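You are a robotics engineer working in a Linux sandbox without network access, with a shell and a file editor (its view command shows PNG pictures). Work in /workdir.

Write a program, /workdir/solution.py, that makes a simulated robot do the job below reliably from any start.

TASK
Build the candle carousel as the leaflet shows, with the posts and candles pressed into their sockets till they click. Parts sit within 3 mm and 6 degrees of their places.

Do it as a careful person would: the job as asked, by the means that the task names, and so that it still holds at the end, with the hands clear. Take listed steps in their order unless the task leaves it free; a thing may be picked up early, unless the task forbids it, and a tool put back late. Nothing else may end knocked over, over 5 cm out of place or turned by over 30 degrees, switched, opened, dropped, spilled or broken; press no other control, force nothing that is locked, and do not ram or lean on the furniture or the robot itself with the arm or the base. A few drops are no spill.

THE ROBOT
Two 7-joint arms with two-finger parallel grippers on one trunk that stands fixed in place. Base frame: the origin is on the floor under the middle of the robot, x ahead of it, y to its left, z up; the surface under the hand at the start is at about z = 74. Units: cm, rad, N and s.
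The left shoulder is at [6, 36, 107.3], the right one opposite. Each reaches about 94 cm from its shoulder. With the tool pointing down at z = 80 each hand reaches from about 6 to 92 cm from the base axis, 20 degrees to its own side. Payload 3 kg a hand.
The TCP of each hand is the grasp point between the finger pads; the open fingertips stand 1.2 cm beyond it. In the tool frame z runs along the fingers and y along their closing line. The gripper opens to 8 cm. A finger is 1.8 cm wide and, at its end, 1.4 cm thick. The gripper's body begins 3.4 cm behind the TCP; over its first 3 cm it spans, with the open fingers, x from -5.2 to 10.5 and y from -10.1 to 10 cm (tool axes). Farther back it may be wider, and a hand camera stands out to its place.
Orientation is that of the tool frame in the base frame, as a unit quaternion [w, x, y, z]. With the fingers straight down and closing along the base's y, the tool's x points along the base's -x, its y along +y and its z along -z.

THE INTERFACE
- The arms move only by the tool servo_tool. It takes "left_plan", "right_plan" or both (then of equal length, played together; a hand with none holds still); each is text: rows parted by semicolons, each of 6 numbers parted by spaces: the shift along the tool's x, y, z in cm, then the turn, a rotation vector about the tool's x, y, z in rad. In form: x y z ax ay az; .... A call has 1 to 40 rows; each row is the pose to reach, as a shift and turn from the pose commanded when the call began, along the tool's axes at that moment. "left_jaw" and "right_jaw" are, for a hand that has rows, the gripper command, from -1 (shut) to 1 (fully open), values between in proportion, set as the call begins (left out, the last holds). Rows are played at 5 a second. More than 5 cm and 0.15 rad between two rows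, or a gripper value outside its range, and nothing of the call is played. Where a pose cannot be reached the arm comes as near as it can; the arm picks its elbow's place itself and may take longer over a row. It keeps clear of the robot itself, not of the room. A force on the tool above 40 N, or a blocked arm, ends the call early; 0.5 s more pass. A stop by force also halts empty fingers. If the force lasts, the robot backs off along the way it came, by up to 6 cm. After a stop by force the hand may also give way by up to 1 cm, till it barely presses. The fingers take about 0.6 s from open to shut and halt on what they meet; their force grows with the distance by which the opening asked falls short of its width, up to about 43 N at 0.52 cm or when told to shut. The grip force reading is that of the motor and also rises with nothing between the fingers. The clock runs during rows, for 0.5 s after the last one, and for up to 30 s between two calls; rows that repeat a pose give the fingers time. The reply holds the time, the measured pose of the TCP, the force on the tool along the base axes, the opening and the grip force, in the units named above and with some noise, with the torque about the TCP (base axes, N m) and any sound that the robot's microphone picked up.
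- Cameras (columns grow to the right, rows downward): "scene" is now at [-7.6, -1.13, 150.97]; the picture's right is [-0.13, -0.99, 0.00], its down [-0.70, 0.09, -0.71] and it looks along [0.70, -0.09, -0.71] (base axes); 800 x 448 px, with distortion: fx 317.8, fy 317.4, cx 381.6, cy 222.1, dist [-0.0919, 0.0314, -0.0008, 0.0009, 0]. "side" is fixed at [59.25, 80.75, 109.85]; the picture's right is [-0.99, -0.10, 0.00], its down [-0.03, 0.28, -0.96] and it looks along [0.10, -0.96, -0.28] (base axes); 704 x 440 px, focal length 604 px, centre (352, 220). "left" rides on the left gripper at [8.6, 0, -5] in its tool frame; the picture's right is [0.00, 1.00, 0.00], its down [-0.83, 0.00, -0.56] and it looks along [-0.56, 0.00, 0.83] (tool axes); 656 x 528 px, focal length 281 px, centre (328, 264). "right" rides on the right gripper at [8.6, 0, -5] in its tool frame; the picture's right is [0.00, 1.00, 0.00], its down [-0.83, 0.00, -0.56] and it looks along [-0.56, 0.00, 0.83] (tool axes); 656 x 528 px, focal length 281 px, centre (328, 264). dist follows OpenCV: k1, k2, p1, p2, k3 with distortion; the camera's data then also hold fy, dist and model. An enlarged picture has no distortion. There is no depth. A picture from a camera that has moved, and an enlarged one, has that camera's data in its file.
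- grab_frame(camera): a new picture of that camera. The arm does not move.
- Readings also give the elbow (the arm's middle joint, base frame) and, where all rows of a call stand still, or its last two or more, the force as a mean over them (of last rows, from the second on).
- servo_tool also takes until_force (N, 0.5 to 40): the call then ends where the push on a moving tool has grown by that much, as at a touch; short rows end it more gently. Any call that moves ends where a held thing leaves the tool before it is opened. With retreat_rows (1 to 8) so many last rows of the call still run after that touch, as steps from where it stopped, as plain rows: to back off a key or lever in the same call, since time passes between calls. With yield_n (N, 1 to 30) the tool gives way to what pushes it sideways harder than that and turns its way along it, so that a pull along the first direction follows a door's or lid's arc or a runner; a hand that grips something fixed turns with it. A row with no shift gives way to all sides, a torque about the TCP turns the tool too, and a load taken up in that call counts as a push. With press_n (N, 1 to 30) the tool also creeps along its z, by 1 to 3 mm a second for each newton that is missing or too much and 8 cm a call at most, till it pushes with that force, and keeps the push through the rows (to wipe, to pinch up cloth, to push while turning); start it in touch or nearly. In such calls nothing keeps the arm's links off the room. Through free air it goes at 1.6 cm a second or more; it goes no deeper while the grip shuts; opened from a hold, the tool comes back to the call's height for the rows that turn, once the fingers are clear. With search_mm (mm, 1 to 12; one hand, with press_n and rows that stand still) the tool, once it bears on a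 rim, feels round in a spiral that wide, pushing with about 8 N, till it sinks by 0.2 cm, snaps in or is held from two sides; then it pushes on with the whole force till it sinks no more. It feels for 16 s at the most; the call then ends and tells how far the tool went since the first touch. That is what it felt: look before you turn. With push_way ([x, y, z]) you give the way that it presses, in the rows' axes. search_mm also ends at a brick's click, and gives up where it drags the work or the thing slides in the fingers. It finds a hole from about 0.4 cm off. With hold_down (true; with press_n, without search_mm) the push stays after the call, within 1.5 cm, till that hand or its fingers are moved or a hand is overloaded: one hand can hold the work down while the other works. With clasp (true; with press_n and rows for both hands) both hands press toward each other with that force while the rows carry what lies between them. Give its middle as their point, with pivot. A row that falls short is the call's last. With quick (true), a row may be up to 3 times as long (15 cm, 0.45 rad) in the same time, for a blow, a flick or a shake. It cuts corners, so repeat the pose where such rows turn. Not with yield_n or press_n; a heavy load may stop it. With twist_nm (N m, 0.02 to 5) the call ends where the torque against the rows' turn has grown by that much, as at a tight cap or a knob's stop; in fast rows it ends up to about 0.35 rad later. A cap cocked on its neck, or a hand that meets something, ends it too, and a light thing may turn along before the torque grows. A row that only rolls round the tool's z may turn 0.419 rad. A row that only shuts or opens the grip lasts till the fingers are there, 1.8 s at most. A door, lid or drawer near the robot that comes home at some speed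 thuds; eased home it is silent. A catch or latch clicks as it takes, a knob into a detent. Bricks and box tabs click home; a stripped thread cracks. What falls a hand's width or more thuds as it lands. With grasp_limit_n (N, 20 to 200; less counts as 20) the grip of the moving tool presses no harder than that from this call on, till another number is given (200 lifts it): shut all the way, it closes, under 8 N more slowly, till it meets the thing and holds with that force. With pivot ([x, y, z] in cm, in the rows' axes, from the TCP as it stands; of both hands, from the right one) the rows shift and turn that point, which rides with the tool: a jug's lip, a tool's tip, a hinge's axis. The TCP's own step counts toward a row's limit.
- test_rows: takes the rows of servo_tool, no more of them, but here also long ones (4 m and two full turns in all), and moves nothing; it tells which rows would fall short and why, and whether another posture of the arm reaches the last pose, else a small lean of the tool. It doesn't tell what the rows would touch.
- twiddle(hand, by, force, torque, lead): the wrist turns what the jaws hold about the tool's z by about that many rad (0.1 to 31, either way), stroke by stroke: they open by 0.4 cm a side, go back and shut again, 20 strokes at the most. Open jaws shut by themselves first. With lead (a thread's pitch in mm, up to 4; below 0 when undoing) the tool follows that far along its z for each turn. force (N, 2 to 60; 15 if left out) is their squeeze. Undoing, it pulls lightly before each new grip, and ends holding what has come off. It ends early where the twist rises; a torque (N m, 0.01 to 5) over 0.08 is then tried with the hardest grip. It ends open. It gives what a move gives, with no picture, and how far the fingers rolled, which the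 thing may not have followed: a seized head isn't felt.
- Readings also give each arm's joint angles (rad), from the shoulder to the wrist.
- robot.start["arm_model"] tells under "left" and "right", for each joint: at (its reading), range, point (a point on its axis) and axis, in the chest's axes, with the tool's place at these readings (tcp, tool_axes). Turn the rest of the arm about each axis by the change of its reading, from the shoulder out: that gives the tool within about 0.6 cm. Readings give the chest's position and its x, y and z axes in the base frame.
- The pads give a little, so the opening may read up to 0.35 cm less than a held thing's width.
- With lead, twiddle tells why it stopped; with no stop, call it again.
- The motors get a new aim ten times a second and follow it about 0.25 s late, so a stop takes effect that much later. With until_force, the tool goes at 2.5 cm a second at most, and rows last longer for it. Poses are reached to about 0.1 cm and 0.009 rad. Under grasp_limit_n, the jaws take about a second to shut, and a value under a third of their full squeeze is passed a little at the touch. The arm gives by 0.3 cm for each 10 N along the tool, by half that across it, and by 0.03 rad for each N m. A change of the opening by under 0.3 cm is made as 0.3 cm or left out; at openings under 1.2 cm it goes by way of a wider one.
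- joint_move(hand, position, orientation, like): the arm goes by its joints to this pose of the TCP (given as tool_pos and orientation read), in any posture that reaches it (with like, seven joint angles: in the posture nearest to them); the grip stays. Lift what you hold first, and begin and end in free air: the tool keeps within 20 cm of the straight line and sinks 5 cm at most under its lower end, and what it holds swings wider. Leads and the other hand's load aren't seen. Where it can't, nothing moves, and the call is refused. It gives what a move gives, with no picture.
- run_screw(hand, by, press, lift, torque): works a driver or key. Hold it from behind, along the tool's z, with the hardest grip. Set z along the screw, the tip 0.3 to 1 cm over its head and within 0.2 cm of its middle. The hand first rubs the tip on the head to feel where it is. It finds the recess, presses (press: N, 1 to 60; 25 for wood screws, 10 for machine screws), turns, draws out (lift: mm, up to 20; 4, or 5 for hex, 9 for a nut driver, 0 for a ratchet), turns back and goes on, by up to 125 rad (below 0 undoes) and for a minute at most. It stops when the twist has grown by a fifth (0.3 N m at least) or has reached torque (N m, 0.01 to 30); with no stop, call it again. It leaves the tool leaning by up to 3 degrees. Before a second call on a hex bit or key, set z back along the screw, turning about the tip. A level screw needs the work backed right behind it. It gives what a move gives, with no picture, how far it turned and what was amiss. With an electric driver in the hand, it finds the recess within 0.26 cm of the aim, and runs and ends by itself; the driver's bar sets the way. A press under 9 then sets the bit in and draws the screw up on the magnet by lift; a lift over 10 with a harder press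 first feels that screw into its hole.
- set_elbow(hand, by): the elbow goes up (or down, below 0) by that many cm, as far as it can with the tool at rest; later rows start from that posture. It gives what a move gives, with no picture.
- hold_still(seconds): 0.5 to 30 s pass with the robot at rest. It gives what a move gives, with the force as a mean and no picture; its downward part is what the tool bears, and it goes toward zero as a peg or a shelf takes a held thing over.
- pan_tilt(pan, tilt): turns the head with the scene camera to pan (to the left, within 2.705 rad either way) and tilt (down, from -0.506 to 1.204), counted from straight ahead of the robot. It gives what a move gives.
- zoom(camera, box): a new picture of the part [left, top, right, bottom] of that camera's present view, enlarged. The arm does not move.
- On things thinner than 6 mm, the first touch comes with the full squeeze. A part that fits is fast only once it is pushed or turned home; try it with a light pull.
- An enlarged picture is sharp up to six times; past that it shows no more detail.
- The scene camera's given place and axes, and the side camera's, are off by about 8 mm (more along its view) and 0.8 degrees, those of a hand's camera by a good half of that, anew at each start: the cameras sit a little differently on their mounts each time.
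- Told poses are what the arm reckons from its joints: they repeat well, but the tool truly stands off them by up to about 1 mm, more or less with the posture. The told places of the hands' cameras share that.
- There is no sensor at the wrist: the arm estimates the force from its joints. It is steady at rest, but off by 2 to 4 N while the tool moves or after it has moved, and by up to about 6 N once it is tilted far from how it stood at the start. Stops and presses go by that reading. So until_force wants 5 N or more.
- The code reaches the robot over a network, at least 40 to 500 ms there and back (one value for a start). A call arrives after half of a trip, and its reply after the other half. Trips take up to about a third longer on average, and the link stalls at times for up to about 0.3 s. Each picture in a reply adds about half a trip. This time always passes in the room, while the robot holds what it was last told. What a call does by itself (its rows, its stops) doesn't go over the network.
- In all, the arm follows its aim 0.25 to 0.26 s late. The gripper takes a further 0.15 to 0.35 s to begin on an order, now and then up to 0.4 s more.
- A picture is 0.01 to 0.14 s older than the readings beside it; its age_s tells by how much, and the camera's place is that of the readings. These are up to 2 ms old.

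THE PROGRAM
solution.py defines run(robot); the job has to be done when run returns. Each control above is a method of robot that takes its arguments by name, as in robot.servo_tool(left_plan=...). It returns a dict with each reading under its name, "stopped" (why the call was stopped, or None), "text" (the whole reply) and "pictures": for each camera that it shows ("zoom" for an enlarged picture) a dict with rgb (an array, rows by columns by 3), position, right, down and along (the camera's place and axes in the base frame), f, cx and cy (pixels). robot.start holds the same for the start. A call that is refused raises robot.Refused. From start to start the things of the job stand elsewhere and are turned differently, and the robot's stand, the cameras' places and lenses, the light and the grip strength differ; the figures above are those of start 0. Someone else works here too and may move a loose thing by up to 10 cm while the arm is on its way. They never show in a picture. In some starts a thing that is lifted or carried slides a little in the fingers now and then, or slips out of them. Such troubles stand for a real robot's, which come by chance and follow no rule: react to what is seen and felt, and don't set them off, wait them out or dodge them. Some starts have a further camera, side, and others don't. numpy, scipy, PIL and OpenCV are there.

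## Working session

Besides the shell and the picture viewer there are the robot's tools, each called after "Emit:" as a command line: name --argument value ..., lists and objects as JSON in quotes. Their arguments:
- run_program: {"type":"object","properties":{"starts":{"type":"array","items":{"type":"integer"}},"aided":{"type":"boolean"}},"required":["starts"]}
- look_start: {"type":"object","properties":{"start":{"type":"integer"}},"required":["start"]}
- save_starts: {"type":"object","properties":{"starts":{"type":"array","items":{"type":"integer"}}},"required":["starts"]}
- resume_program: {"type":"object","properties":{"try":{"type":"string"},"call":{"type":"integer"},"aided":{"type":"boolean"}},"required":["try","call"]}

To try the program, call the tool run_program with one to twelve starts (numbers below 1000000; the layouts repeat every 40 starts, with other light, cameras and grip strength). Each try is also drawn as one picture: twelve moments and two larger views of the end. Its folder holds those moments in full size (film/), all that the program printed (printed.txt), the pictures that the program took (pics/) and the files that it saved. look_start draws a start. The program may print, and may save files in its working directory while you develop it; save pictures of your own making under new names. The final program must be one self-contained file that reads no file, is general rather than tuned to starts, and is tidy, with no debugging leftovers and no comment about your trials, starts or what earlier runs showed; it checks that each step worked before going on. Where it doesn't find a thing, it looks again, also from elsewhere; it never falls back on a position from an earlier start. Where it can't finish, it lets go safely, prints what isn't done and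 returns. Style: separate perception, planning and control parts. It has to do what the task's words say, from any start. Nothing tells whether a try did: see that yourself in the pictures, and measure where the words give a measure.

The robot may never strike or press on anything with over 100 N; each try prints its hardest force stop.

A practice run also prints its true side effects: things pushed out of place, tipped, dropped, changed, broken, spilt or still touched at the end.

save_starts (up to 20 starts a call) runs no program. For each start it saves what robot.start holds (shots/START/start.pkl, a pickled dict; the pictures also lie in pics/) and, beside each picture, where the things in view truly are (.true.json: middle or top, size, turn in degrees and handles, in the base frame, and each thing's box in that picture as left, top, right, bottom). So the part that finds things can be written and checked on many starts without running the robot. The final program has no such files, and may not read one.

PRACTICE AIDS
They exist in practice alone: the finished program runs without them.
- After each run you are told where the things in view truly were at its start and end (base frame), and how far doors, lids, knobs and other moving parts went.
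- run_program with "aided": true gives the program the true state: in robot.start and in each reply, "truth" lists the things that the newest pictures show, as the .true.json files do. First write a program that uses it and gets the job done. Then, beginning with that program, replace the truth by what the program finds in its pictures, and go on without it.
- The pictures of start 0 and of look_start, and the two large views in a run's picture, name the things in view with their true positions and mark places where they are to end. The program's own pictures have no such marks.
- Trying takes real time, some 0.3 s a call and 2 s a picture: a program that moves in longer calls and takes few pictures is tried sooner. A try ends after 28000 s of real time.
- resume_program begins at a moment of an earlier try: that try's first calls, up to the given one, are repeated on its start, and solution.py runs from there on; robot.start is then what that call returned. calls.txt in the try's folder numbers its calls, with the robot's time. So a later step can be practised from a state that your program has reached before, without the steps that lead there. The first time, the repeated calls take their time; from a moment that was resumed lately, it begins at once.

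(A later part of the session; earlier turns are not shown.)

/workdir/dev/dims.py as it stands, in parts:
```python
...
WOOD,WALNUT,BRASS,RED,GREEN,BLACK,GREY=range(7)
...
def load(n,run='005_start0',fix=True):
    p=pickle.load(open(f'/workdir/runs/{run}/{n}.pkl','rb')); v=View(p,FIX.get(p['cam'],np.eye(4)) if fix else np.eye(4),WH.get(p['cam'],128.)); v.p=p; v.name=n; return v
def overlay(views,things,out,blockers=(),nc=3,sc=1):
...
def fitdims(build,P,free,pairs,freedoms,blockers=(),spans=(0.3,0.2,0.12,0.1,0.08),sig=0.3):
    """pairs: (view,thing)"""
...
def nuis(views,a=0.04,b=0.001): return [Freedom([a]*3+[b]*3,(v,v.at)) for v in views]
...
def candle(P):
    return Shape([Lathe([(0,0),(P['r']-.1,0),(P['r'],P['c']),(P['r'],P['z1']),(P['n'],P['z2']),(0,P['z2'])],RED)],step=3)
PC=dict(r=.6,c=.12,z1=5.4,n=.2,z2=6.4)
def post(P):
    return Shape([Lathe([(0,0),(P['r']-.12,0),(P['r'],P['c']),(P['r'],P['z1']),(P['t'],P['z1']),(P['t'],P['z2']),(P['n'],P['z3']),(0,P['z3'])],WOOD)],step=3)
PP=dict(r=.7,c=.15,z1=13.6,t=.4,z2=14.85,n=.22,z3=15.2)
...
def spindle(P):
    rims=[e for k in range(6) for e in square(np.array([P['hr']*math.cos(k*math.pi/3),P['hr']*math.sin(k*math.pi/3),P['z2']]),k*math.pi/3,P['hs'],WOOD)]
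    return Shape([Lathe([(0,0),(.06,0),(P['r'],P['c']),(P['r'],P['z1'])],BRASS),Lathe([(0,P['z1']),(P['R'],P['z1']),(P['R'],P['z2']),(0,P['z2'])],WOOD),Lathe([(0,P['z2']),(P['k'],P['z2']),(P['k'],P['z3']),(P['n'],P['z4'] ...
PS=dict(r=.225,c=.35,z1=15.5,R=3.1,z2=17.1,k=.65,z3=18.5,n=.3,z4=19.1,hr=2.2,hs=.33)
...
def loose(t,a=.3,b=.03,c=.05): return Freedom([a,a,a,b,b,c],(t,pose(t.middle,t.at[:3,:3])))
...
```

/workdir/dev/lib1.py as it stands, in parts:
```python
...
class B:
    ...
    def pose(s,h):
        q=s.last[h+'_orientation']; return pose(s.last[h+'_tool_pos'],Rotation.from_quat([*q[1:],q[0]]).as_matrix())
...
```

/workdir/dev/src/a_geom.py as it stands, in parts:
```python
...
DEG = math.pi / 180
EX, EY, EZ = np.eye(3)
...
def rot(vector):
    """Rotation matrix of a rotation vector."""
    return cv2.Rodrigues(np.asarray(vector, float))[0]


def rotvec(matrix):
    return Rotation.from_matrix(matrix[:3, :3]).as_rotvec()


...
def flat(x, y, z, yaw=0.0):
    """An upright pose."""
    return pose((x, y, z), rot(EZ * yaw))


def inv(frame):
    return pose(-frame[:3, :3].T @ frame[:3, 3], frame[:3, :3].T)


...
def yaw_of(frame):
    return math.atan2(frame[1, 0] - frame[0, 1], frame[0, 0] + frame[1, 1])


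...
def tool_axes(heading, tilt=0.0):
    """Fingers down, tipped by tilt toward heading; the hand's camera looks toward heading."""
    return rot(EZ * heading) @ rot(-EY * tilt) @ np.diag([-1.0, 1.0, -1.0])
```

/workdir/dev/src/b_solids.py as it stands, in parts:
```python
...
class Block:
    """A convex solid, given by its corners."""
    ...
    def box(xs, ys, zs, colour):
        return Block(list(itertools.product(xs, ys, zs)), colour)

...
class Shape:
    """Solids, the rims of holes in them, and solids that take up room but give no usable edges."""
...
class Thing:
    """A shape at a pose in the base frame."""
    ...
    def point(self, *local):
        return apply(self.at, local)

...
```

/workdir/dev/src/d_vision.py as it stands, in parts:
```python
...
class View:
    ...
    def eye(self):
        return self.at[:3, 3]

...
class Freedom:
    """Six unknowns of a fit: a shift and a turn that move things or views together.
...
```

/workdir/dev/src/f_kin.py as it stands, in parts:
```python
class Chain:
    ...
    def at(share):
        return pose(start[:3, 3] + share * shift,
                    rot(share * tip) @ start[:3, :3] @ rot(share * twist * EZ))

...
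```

View /workdir/view/a.png

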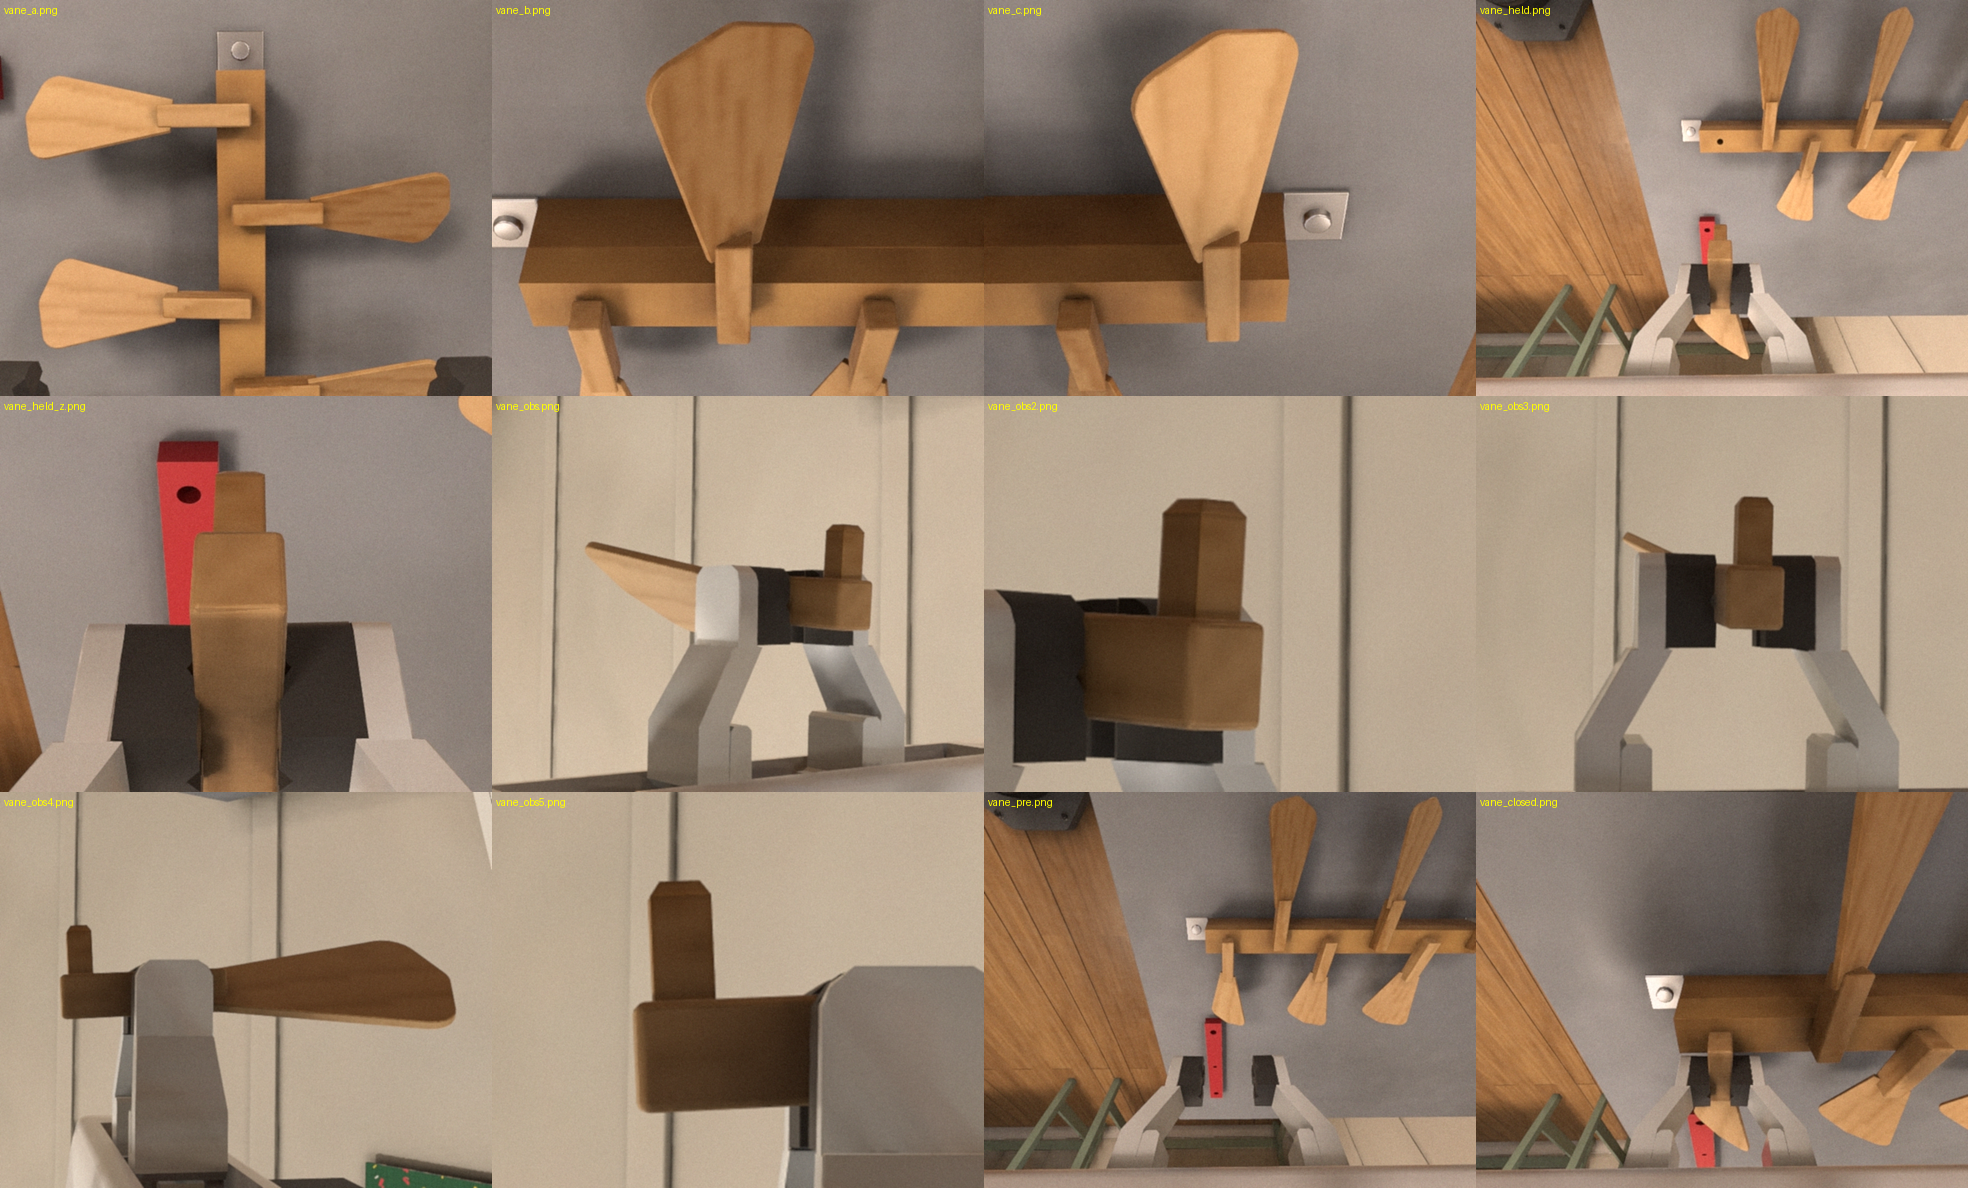

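```bash
cd /workdir; cat >> dev/dims.py <<'E'
def vane(P):
    h=P['p']; c=P['c']
    peg=Block([(sx*r,sy*r,z) for r,z in((h,0),(h,-P['pl']+P['cl']),(h-c,-P['pl'])) for sx in(-1,1) for sy in(-1,1)],WOOD)
    stem=Block.box([P['x0'],P['x1']],[-P['w'],P['w']],[0,P['h']],WOOD)
    out=[(P['bx0'],P['bw0']),(P['bx1'],P['bw1']),(P['bx2'],P['bw2']),(P['bx3'],P['bw3']),(P['bx4'],P['bw4'])]
    R=rot(EX*P['ph'])
    blade=Block([R@[x,s*w,t*P['t']]+[0,0,P['bz']] for x,w in out for s in(-1,1) for t in(-1,1)],WOOD)
    return Shape([peg,stem,blade],step=3)
PV=dict(p=.28,c=.09,cl=.15,pl=1.15,x0=-.45,x1=3.5,w=.5,h=1.0,bx0=2.9,bw0=.85,bx1=7.6,bw1=2.15,bx2=8.3,bw2=2.05,bx3=9.55,bw3=1.2,bx4=9.75,bw4=.8,t=.1,bz=.5,ph=.6)
E
cat > dev/d3.py <<'E'
exec(open('/workdir/dev/dims.py').read())
VO=[load(n) for n in('vane_obs','vane_obs2','vane_obs3','vane_obs4','vane_obs5','vane_held_z')]
VR=[load(n) for n in('vane_a','vane_b','vane_c')]
rack0=flat(64,-33.4,77.6,-90*DEG)@pose((0,0,0),rot(EY*3*DEG))
rack1=flat(68.4,-33.5,77.6,90*DEG)@pose((0,0,0),rot(EY*3*DEG))
grip=inv(pose((64,-35.6,78.7),tool_axes(-90*DEG)))@rack0
import sys
PV['ph']=float(sys.argv[1])
sh=vane(PV)
TO=[Thing('v',sh,v.p['tools']['right']@grip) for v in VO]
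TR=[Thing('v',sh,rack0),Thing('v',sh,rack1)]
def ov(vs,ts,out):
    ims=[]
    for v,t in zip(vs,ts):
        overlay([v],t,'/tmp/o.png'); ims.append(cv2.imread('/tmp/o.png'))
    while len(ims)%3: ims.append(0*ims[0])
    cv2.imwrite(out,np.vstack([np.hstack(ims[i:i+3]) for i in range(0,len(ims),3)]))
ov(VO+VR,[[t] for t in TO]+[TR]*3,'view/a.png')
E
python3 dev/d3.py 0.6
```

```text
(no output)
```

View /workdir/view/a.png

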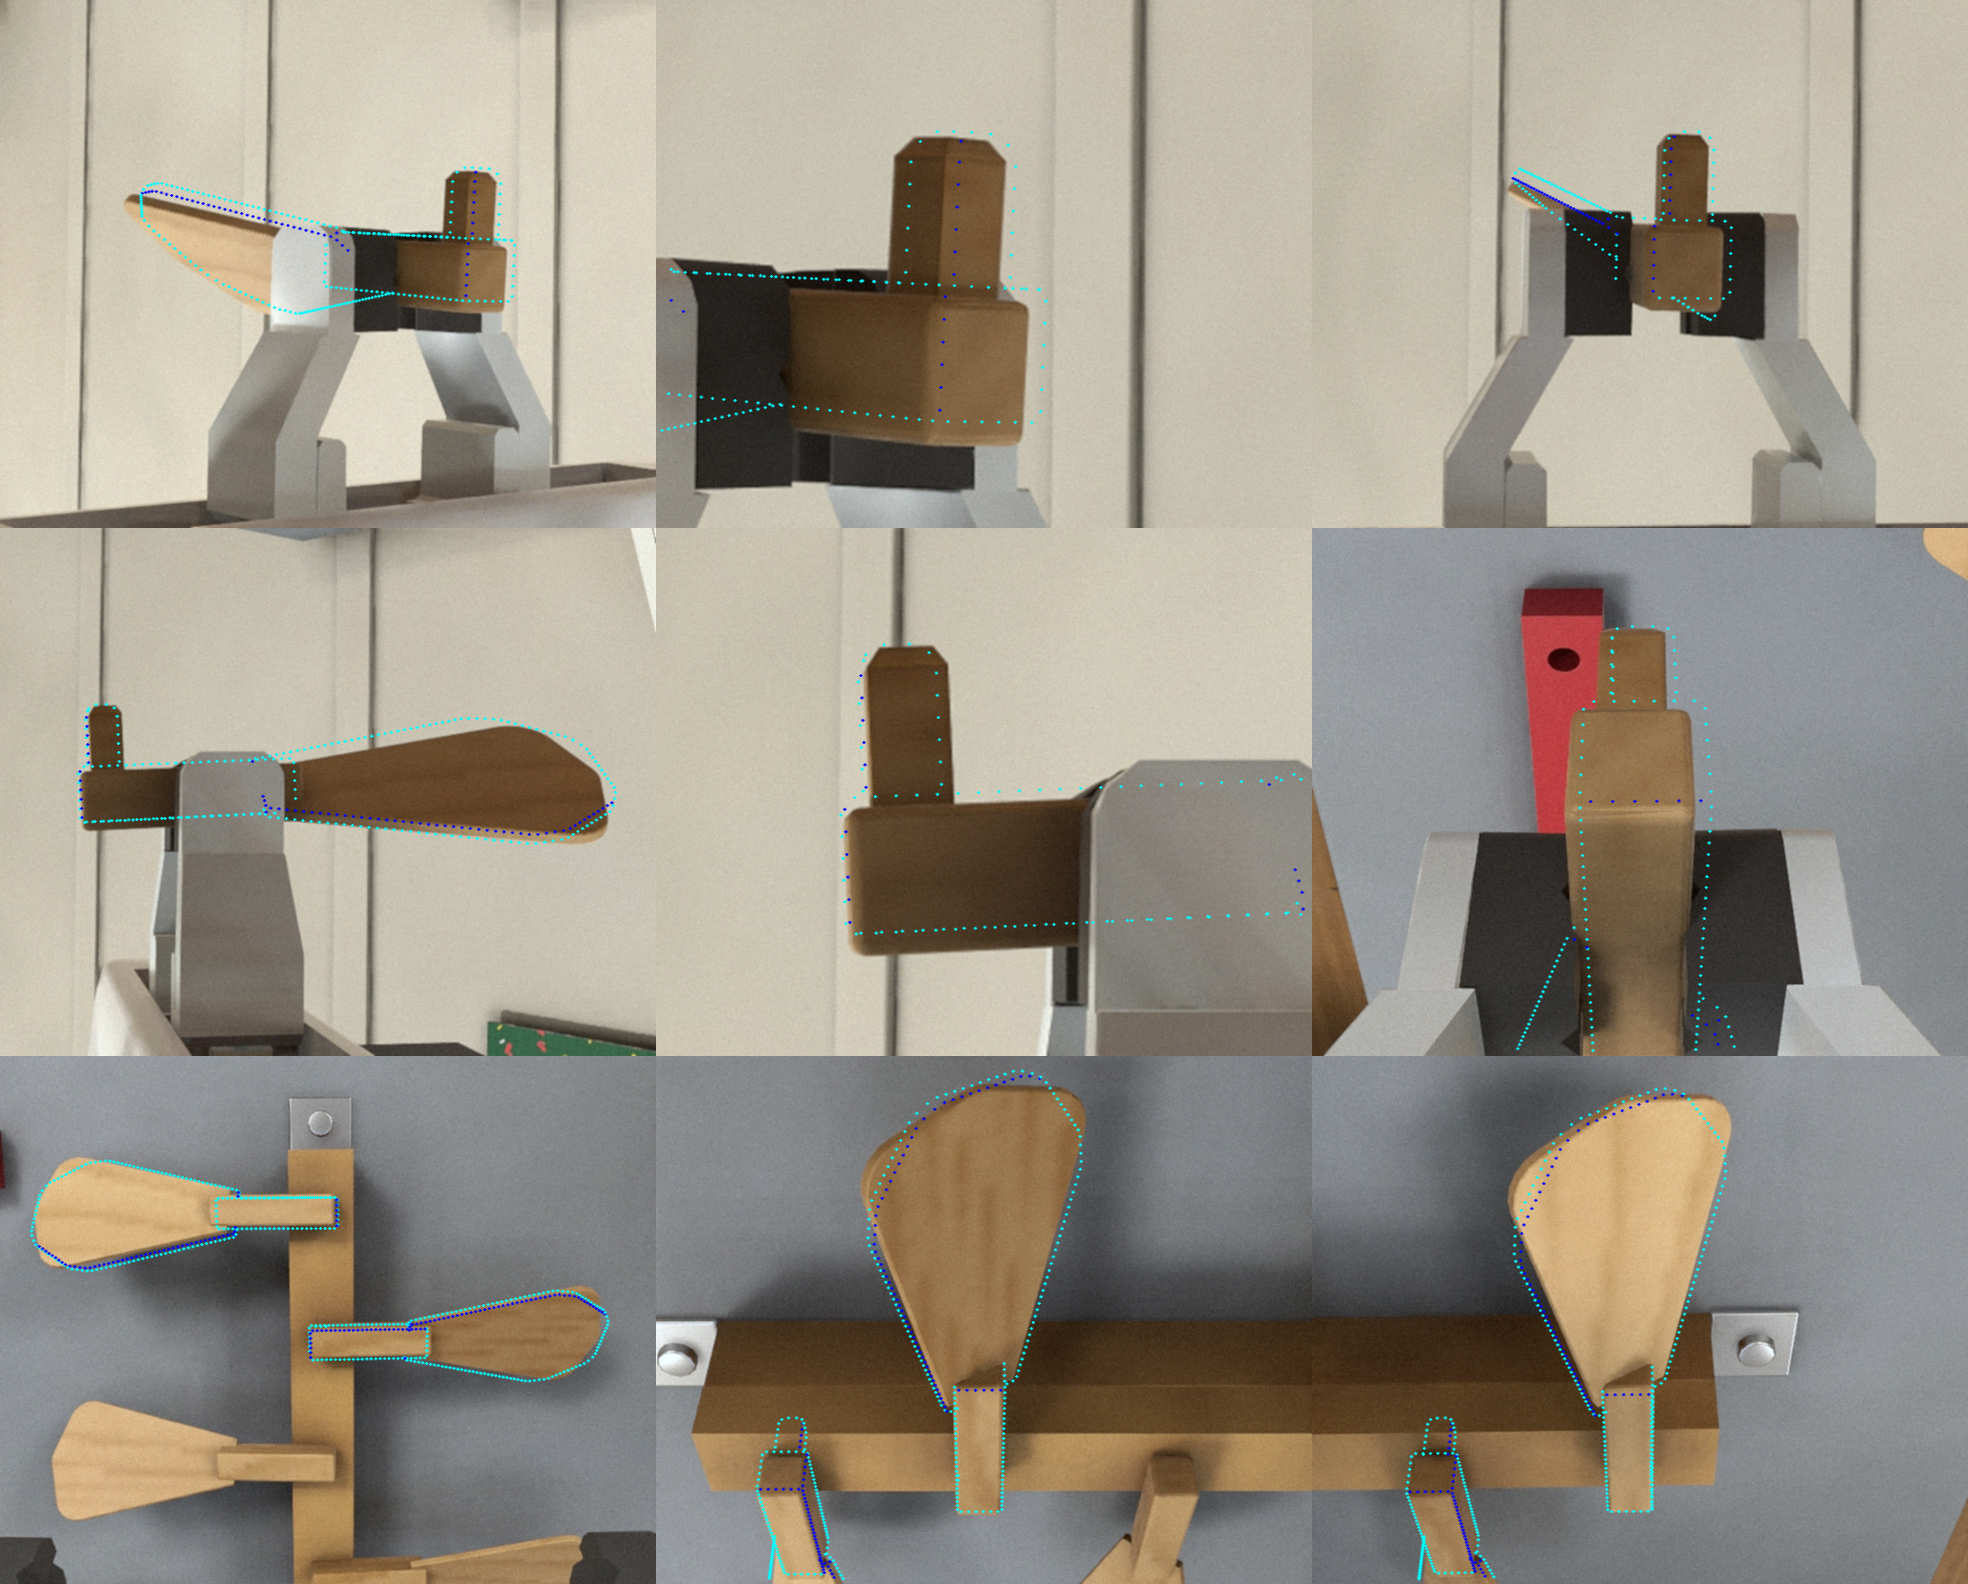

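```bash
cd /workdir; cat >> dev/dims.py <<'E'
PV=dict(p=.3,c=.1,cl=.15,pl=1.2,x0=-.45,x1=3.6,w=.5,h=1.1,bx0=3.0,bw0=.8,bx1=8.2,bw1=2.2,bx2=8.9,bw2=2.1,bx3=9.3,bw3=1.6,bx4=9.72,bw4=.15,t=.1,bz=.5,ph=.6)
def finger(P,g,s):
    y=g/2
    tip=lambda a,b,col:Block([(sx*x,s*(y+yy),z) for x,z in((P['w'],P['z0']),(P['w'],P['z1']-.3),(P['w']-.3,P['z1'])) for sx in(-1,1) for yy in(a,b)],col)
    knee=Block([(sx*x,s*(y+yy),z) for x,z,ys in((P['w'],P['z0'],(P['ka'],P['t'])),(P['w2'],P['z2'],(P['kb'],P['kc']))) for sx in(-1,1) for yy in ys],GREY)
    root=Block.box([-P['w2'],P['w2']],[s*(y+P['kd']),s*(y+P['kc'])],[-3.6,P['z2']],GREY)
    return [tip(0,P['b'],BLACK),tip(P['b'],P['t'],GREY),knee,root]
PF=dict(w=.9,z0=-.55,z1=1.22,b=.77,t=1.4,ka=.7,kb=1.8,kc=2.7,kd=1.2,z2=-2.4,w2=1.05)
def fingers(P,g): return Shape(finger(P,g,1)+finger(P,g,-1),step=3)
def ov(vs,ts,out,nc=3,bl=None):
    ims=[]
    for i,(v,t) in enumerate(zip(vs,ts)):
        overlay([v],t,'/tmp/o.png',blockers=bl(v) if bl else ()); ims.append(cv2.resize(cv2.imread('/tmp/o.png'),(656,528)) if v.size[0]!=656 else cv2.imread('/tmp/o.png'))
    while len(ims)%nc: ims.append(0*ims[0])
    cv2.imwrite(out,np.vstack([np.hstack(ims[i:i+nc]) for i in range(0,len(ims),nc)]))
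E
cat > dev/d3.py <<'E'
exec(open('/workdir/dev/dims.py').read())
VO=[load(n) for n in('vane_obs','vane_obs2','vane_obs3','vane_obs4','vane_obs5','vane_held_z')]
VR=[load(n) for n in('vane_a','vane_b','vane_c')]
rack0=flat(64,-33.4,77.6,-90*DEG)@pose((0,0,0),rot(EY*3*DEG))
rack1=flat(68.4,-33.5,77.6,90*DEG)@pose((0,0,0),rot(EY*3*DEG))
grip=inv(pose((64,-35.6,78.7),tool_axes(-90*DEG)))@rack0
sh=vane(PV)
TO=[Thing('v',sh,v.p['tools']['right']@grip) for v in VO]
TR=[Thing('v',sh,rack0),Thing('v',sh,rack1)]
rack=Thing('r',Shape([Block.box([62,88],[-34.5,-32.4],[74,77.55],WOOD)],step=3),np.eye(4))
FG={v:Thing('f',fingers(PF,.96),v.p['tools']['right']) for v in VO}
F=[Freedom([.2,.2,.2,.03,.03,.03],*[(t,t.at) for t in TO])]+[loose(t) for t in TR]+nuis(VO,.1)+nuis(VR)
bl=lambda v:[FG[v]] if v in FG else [rack]
# the views of the held vane each see one copy of it
import types
pairs=[(v,t) for v,t in zip(VO,TO)]+[(v,t) for v in VR for t in TR]
oe=EdgeSearch
EdgeSearch=lambda v,t,b,s: oe(v,t,bl(v),s)
P=fitdims(vane,PV,list(PV),pairs,F,blockers=bl,spans=(.3,.3,.2,.2,.12,.1,.08))
for t in TR: print(t.at[:3,3],rotvec(inv(flat(0,0,0,yaw_of(t.at)))@t.at)/DEG,yaw_of(t.at)/DEG)
print(inv(VO[0].p['tools']['right'])@TO[0].at); print([f.value for f in F[3:]])
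ov(VO+VR,[[t,FG[v]] for t,v in zip(TO,VO)]+[TR]*3,'view/a.png',bl=bl)
E
python3 dev/d3.py
```

```text
p=0.297(0.002) c=0.045(0.016) cl=0.210(0.076) pl=1.182(0.005) x0=-0.476(0.004) x1=3.600(0.010) w=0.487(0.001) h=1.097(0.003) bx0=3.024(0.011) bw0=0.798(0.004) bx1=8.363(0.029) bw1=2.106(0.007) bx2=8.849(0.024) bw2=2.044(0.012) bx3=9.173(0.016) bw3=1.748(0.018) bx4=9.676(0.018) bw4=0.113(0.038) t=0.098(0.001) bz=0.559(0.005) ph=0.562(0.002) support [0.9, 0.93, 0.87, 0.95, 0.95, 0.98, 0.93, 0.93, 0.81, 0.9, 0.93, 0.82]
[ 63.93  -33.554  77.59 ] [-0.881  3.415  0.   ] -89.71752317843436
[ 68.375 -33.5    77.599] [-0.868  3.579 -0.   ] 89.99756321763098
[[-0.999  0.002 -0.053  2.116]
 [ 0.003  1.    -0.013 -0.058]
 [ 0.053 -0.013 -0.999  1.037]
 [ 0.     0.     0.     1.   ]]
[array([ 0.008, -0.011, -0.034,  0.001,  0.   ,  0.   ]), array([ 0.02 , -0.03 , -0.068, -0.   , -0.   , -0.001]), array([ 0.053, -0.016,  0.034, -0.   , -0.001, -0.001]), array([ 0.021,  0.033, -0.092,  0.001,  0.   ,  0.   ]), array([ 0.003,  0.007,  0.139,  0.   , -0.   , -0.001]), array([ 0.047,  0.018,  0.01 , -0.   ,  0.   , -0.001]), array([-0.018,  0.037, -0.015, -0.001,  0.   , -0.001]), array([-0.004,  0.002, -0.006, -0.001, -0.   , -0.   ]), array([ 0.028, -0.008,  0.03 , -0.   , -0.   ,  0.001])]
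```

View /workdir/view/a.png

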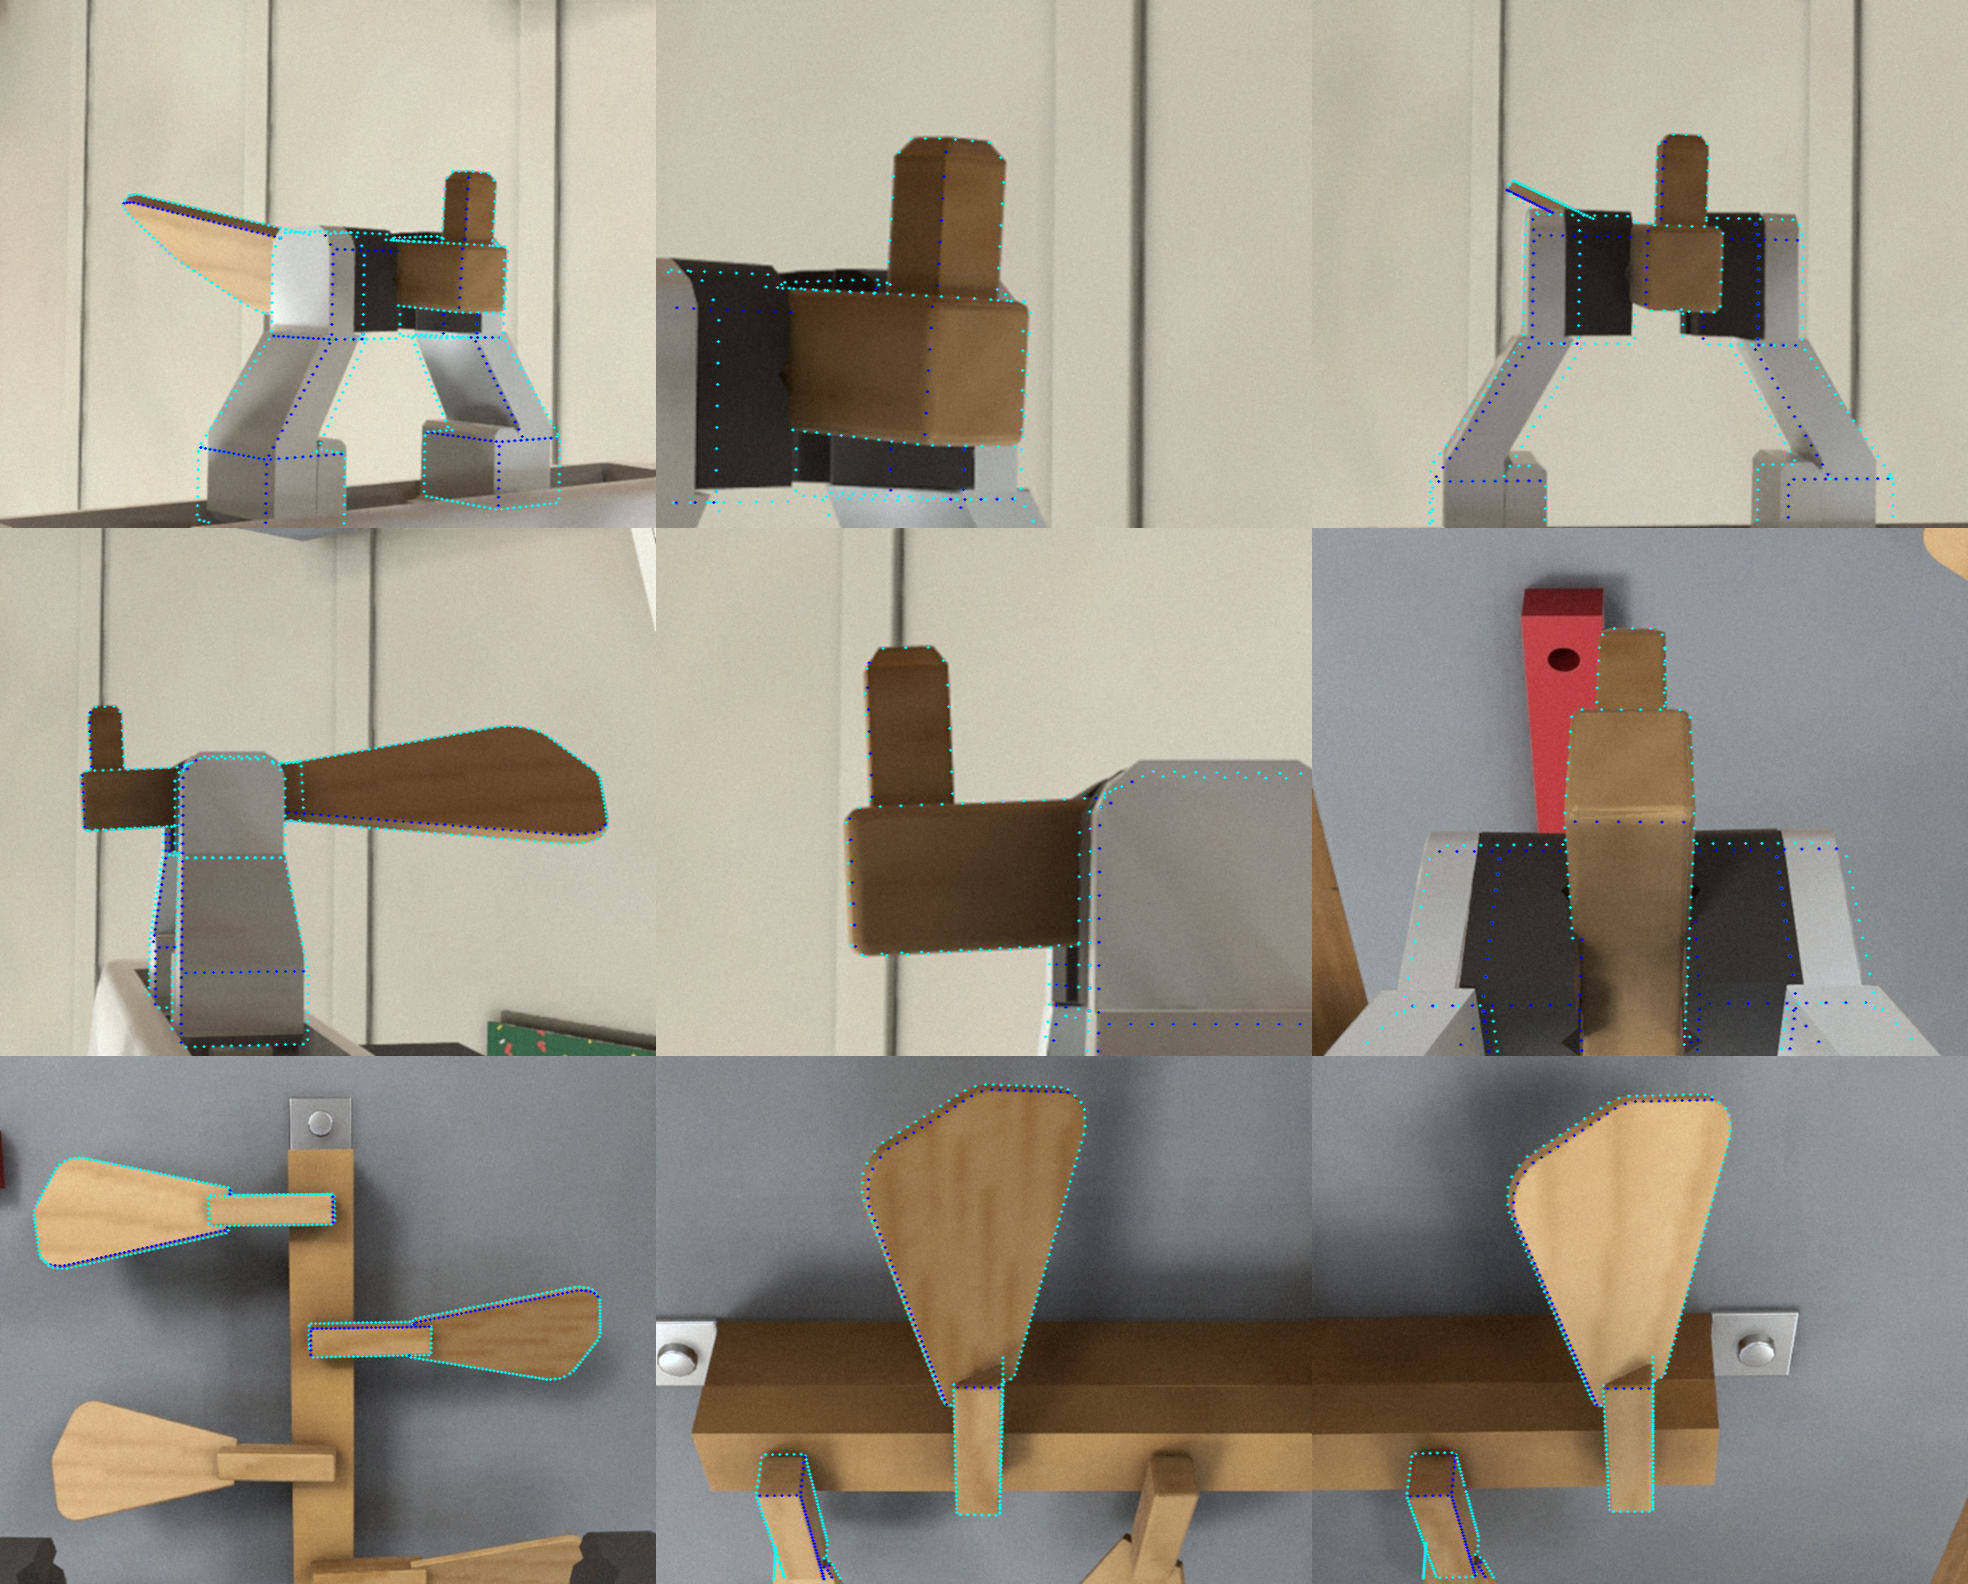

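```bash
cd /workdir; cat > dev/d4.py <<'E'
exec(open('/workdir/dev/dims.py').read())
oe=EdgeSearch
V=[load('hub_a'),load('hub_b'),load('hub_a','003_start0'),load('hub_b','003_start0')]
t=Thing('s',spindle(PS),flat(89.1,12.4,74.8,-90*DEG)); F=[Freedom([.15,.15,.001,.02,.02,.05],(t,pose(t.point(0,0,17),t.at[:3,:3])))]+nuis(V)
fitdims(spindle,PS,[k for k in PS if k!='c'],[(v,t) for v in V],F,spans=(.3,.3,.2,.12,.1,.08)); print(F[0].value)
VS,TS=V[:3],[[t]]*3
# candle
V1=[load('candle_a'),load('candle_b','003_start0')]; V2=[load('candle_obs'),load('candle_held_z')]
t=Thing('c',candle(PC),flat(70.2,32,74.8)); grip=inv(pose((70.2,32,79.5),tool_axes(0,15*DEG)))@t.at
T2=[Thing('c',t.shape,v.p['tools']['left']@grip) for v in V2]
FG={v:Thing('f',fingers(PF,1.18),v.p['tools']['left']) for v in V2}
bl=lambda v:[FG[v]] if v in FG else [Thing('r',Shape([Block.box([67,90],[30.5,33.5],[74,76.4],WOOD)],step=3),np.eye(4))]
EdgeSearch=lambda v,t,b,s: oe(v,t,bl(v),s)
F=[loose(t),Freedom([.2,.2,.2,.03,.03,.003],*[(x,x.at) for x in T2])]+nuis(V1)+nuis(V2,.06)
fitdims(candle,PC,list(PC),[(v,t) for v in V1]+list(zip(V2,T2)),F,blockers=bl); print([f.value for f in F[:2]])
VS+=[V1[0]]+V2; TS+=[[t]]+[[x] for x in T2]
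V2=[load('post_obs'),load('post_obs2'),load('post_held_z')]; V1=[load('post_b','003_start0')]
t=Thing('c',post(PP),flat(89,24.7,74.8)); grip=inv(pose((89,24.7,87),tool_axes(-8*DEG,25*DEG)))@t.at
T2=[Thing('c',t.shape,v.p['tools']['left']@grip) for v in V2]
FG={v:Thing('f',fingers(PF,1.38),v.p['tools']['left']) for v in V2}
F=[loose(t),Freedom([.2,.2,.2,.03,.03,.003],*[(x,x.at) for x in T2])]+nuis(V1)+nuis(V2,.06)
fitdims(post,PP,list(PP),[(v,t) for v in V1]+list(zip(V2,T2)),F,blockers=bl); print([f.value for f in F[:2]])
VS+=[V1[0]]+V2[:2]; TS+=[[t]]+[[x] for x in T2[:2]]
ov(VS,TS,'view/a.png')
E
python3 dev/d4.py
```

```text
r=0.225(0.004) z1=15.214(0.037) R=3.087(0.008) z2=17.008(0.034) k=0.680(0.003) z3=18.549(0.033) n=0.296(0.005) z4=19.098(0.030) hr=2.192(0.007) hs=0.313(0.002) support [0.92, 0.95, 0.92, 0.96]
[ 0.08   0.096 -0.    -0.012  0.013  0.   ]
r=0.591(0.002) c=0.039(0.007) z1=6.132(0.040) n=0.466(0.005) z2=6.421(0.042) support [0.87, 0.85, 0.92, 0.98]
[array([-0.02 ,  0.029,  0.067,  0.   , -0.   , -0.   ]), array([ 0.008,  0.064,  0.075,  0.008, -0.005,  0.   ])]
r=0.689(0.003) c=0.065(0.006) z1=13.473(0.048) t=0.387(0.004) z2=14.917(0.055) n=0.139(0.009) z3=15.206(0.053) support [0.97, 0.98, 0.98, 0.98]
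[array([-0.159, -0.045,  0.142,  0.01 , -0.036,  0.   ]), array([-0.082,  0.065,  0.061,  0.001,  0.   , -0.   ])]
```

View /workdir/view/a.png

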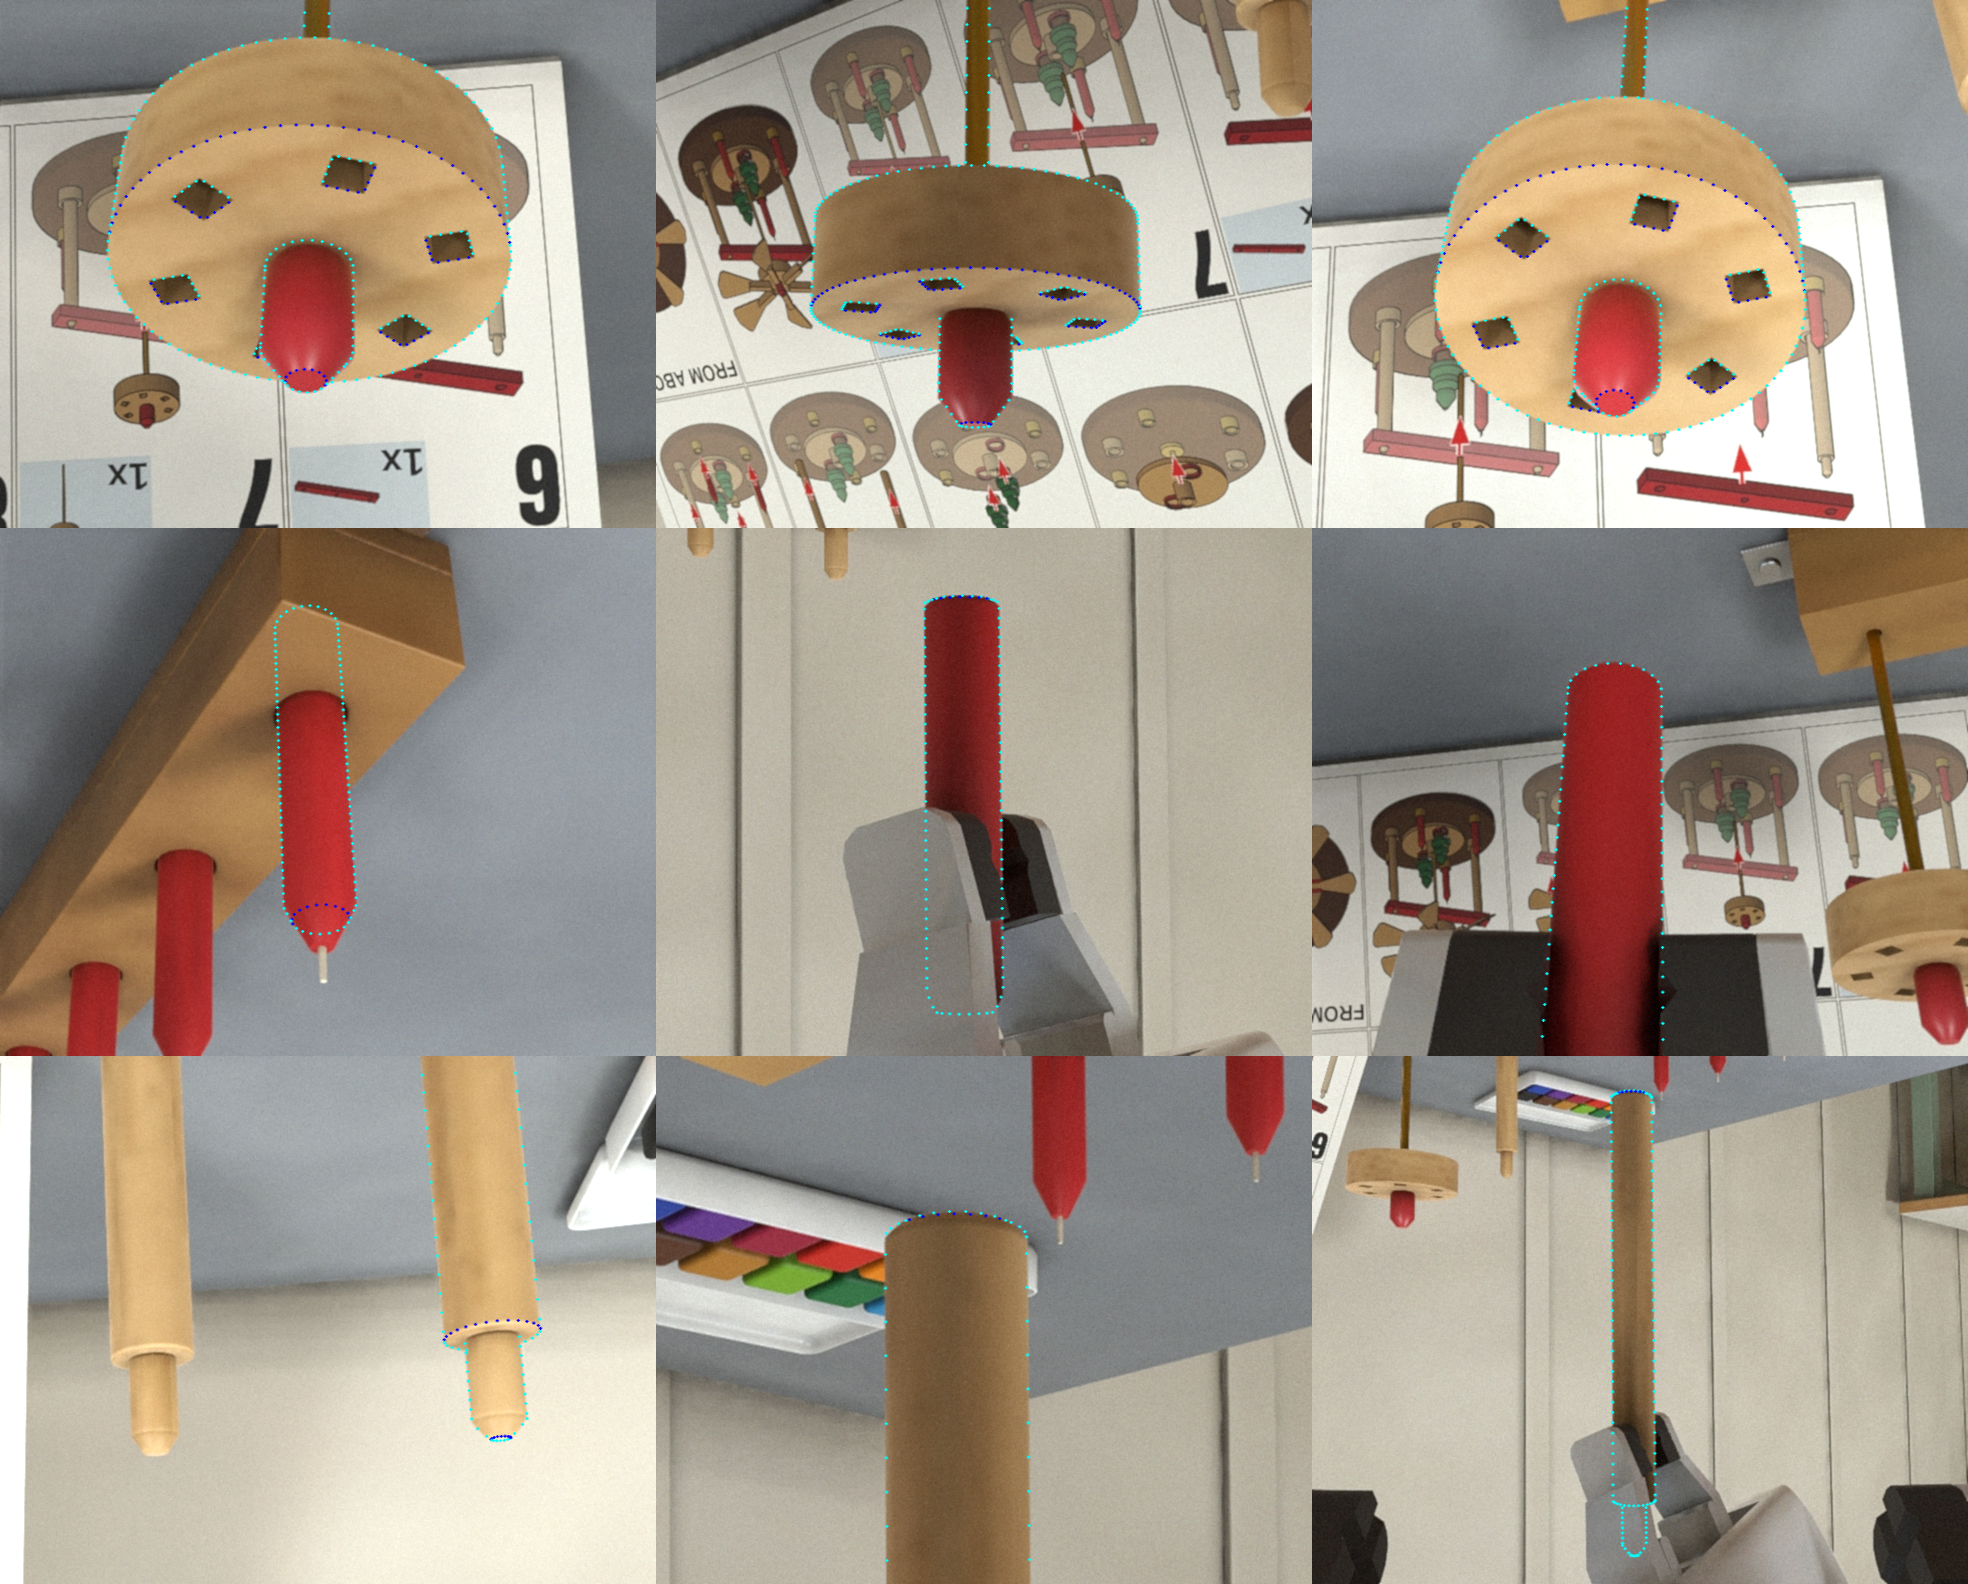

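```bash
cd /workdir; cat >> dev/dims.py <<'E'
PS.update(r=.225,z1=15.2,R=3.09,z2=17.0,k=.68,z3=18.55,n=.3,z4=19.1,hr=2.2,hs=.315)
PC.update(r=.59,c=.05,z1=6.1,n=.17,z2=7.0)
PP.update(r=.69,c=.07,z1=13.5,t=.39,z2=14.85,n=.2,z3=15.2)
def box(P): return Shape([Block.box([P['x0'],P['x1']],[P['y0'],P['y1']],[74,P['z']],WOOD)],step=5)
E
cat > dev/d5.py <<'E'
exec(open('/workdir/dev/dims.py').read())
V1=[load('candle_a'),load('candle_b','003_start0')]
t=Thing('c',candle(PC),flat(70.2,32,74.8)); F=[Freedom([.1,.1,.001,.01,.01,.001],(t,t.at))]+nuis(V1)
rk=Thing('r',box(dict(x0=67,x1=90,y0=30.5,y1=33.5,z=77)),np.eye(4))
fitdims(candle,PC,['z1','n','z2'],[(v,t) for v in V1],F,blockers=[rk]); 
V=[load(n) for n in('racks_a','racks_b','racks_c','racks_d','vane_all','vane_pre')]
R=[Thing('r',box(p),np.eye(4)) for p in(dict(x0=67.2,x1=89.7,y0=30.1,y1=33.9,z=77.2),dict(x0=87,x1=91,y0=9,y1=28,z=78),dict(x0=62,x1=88,y0=-34.5,y1=-32.4,z=77.55))]
ov(V,[R]*6,'view/a.png')
E
python3 dev/d5.py
```

```text
z1=6.228(0.037) n=0.160(0.004) z2=7.065(0.036) support [0.95, 0.95]
```

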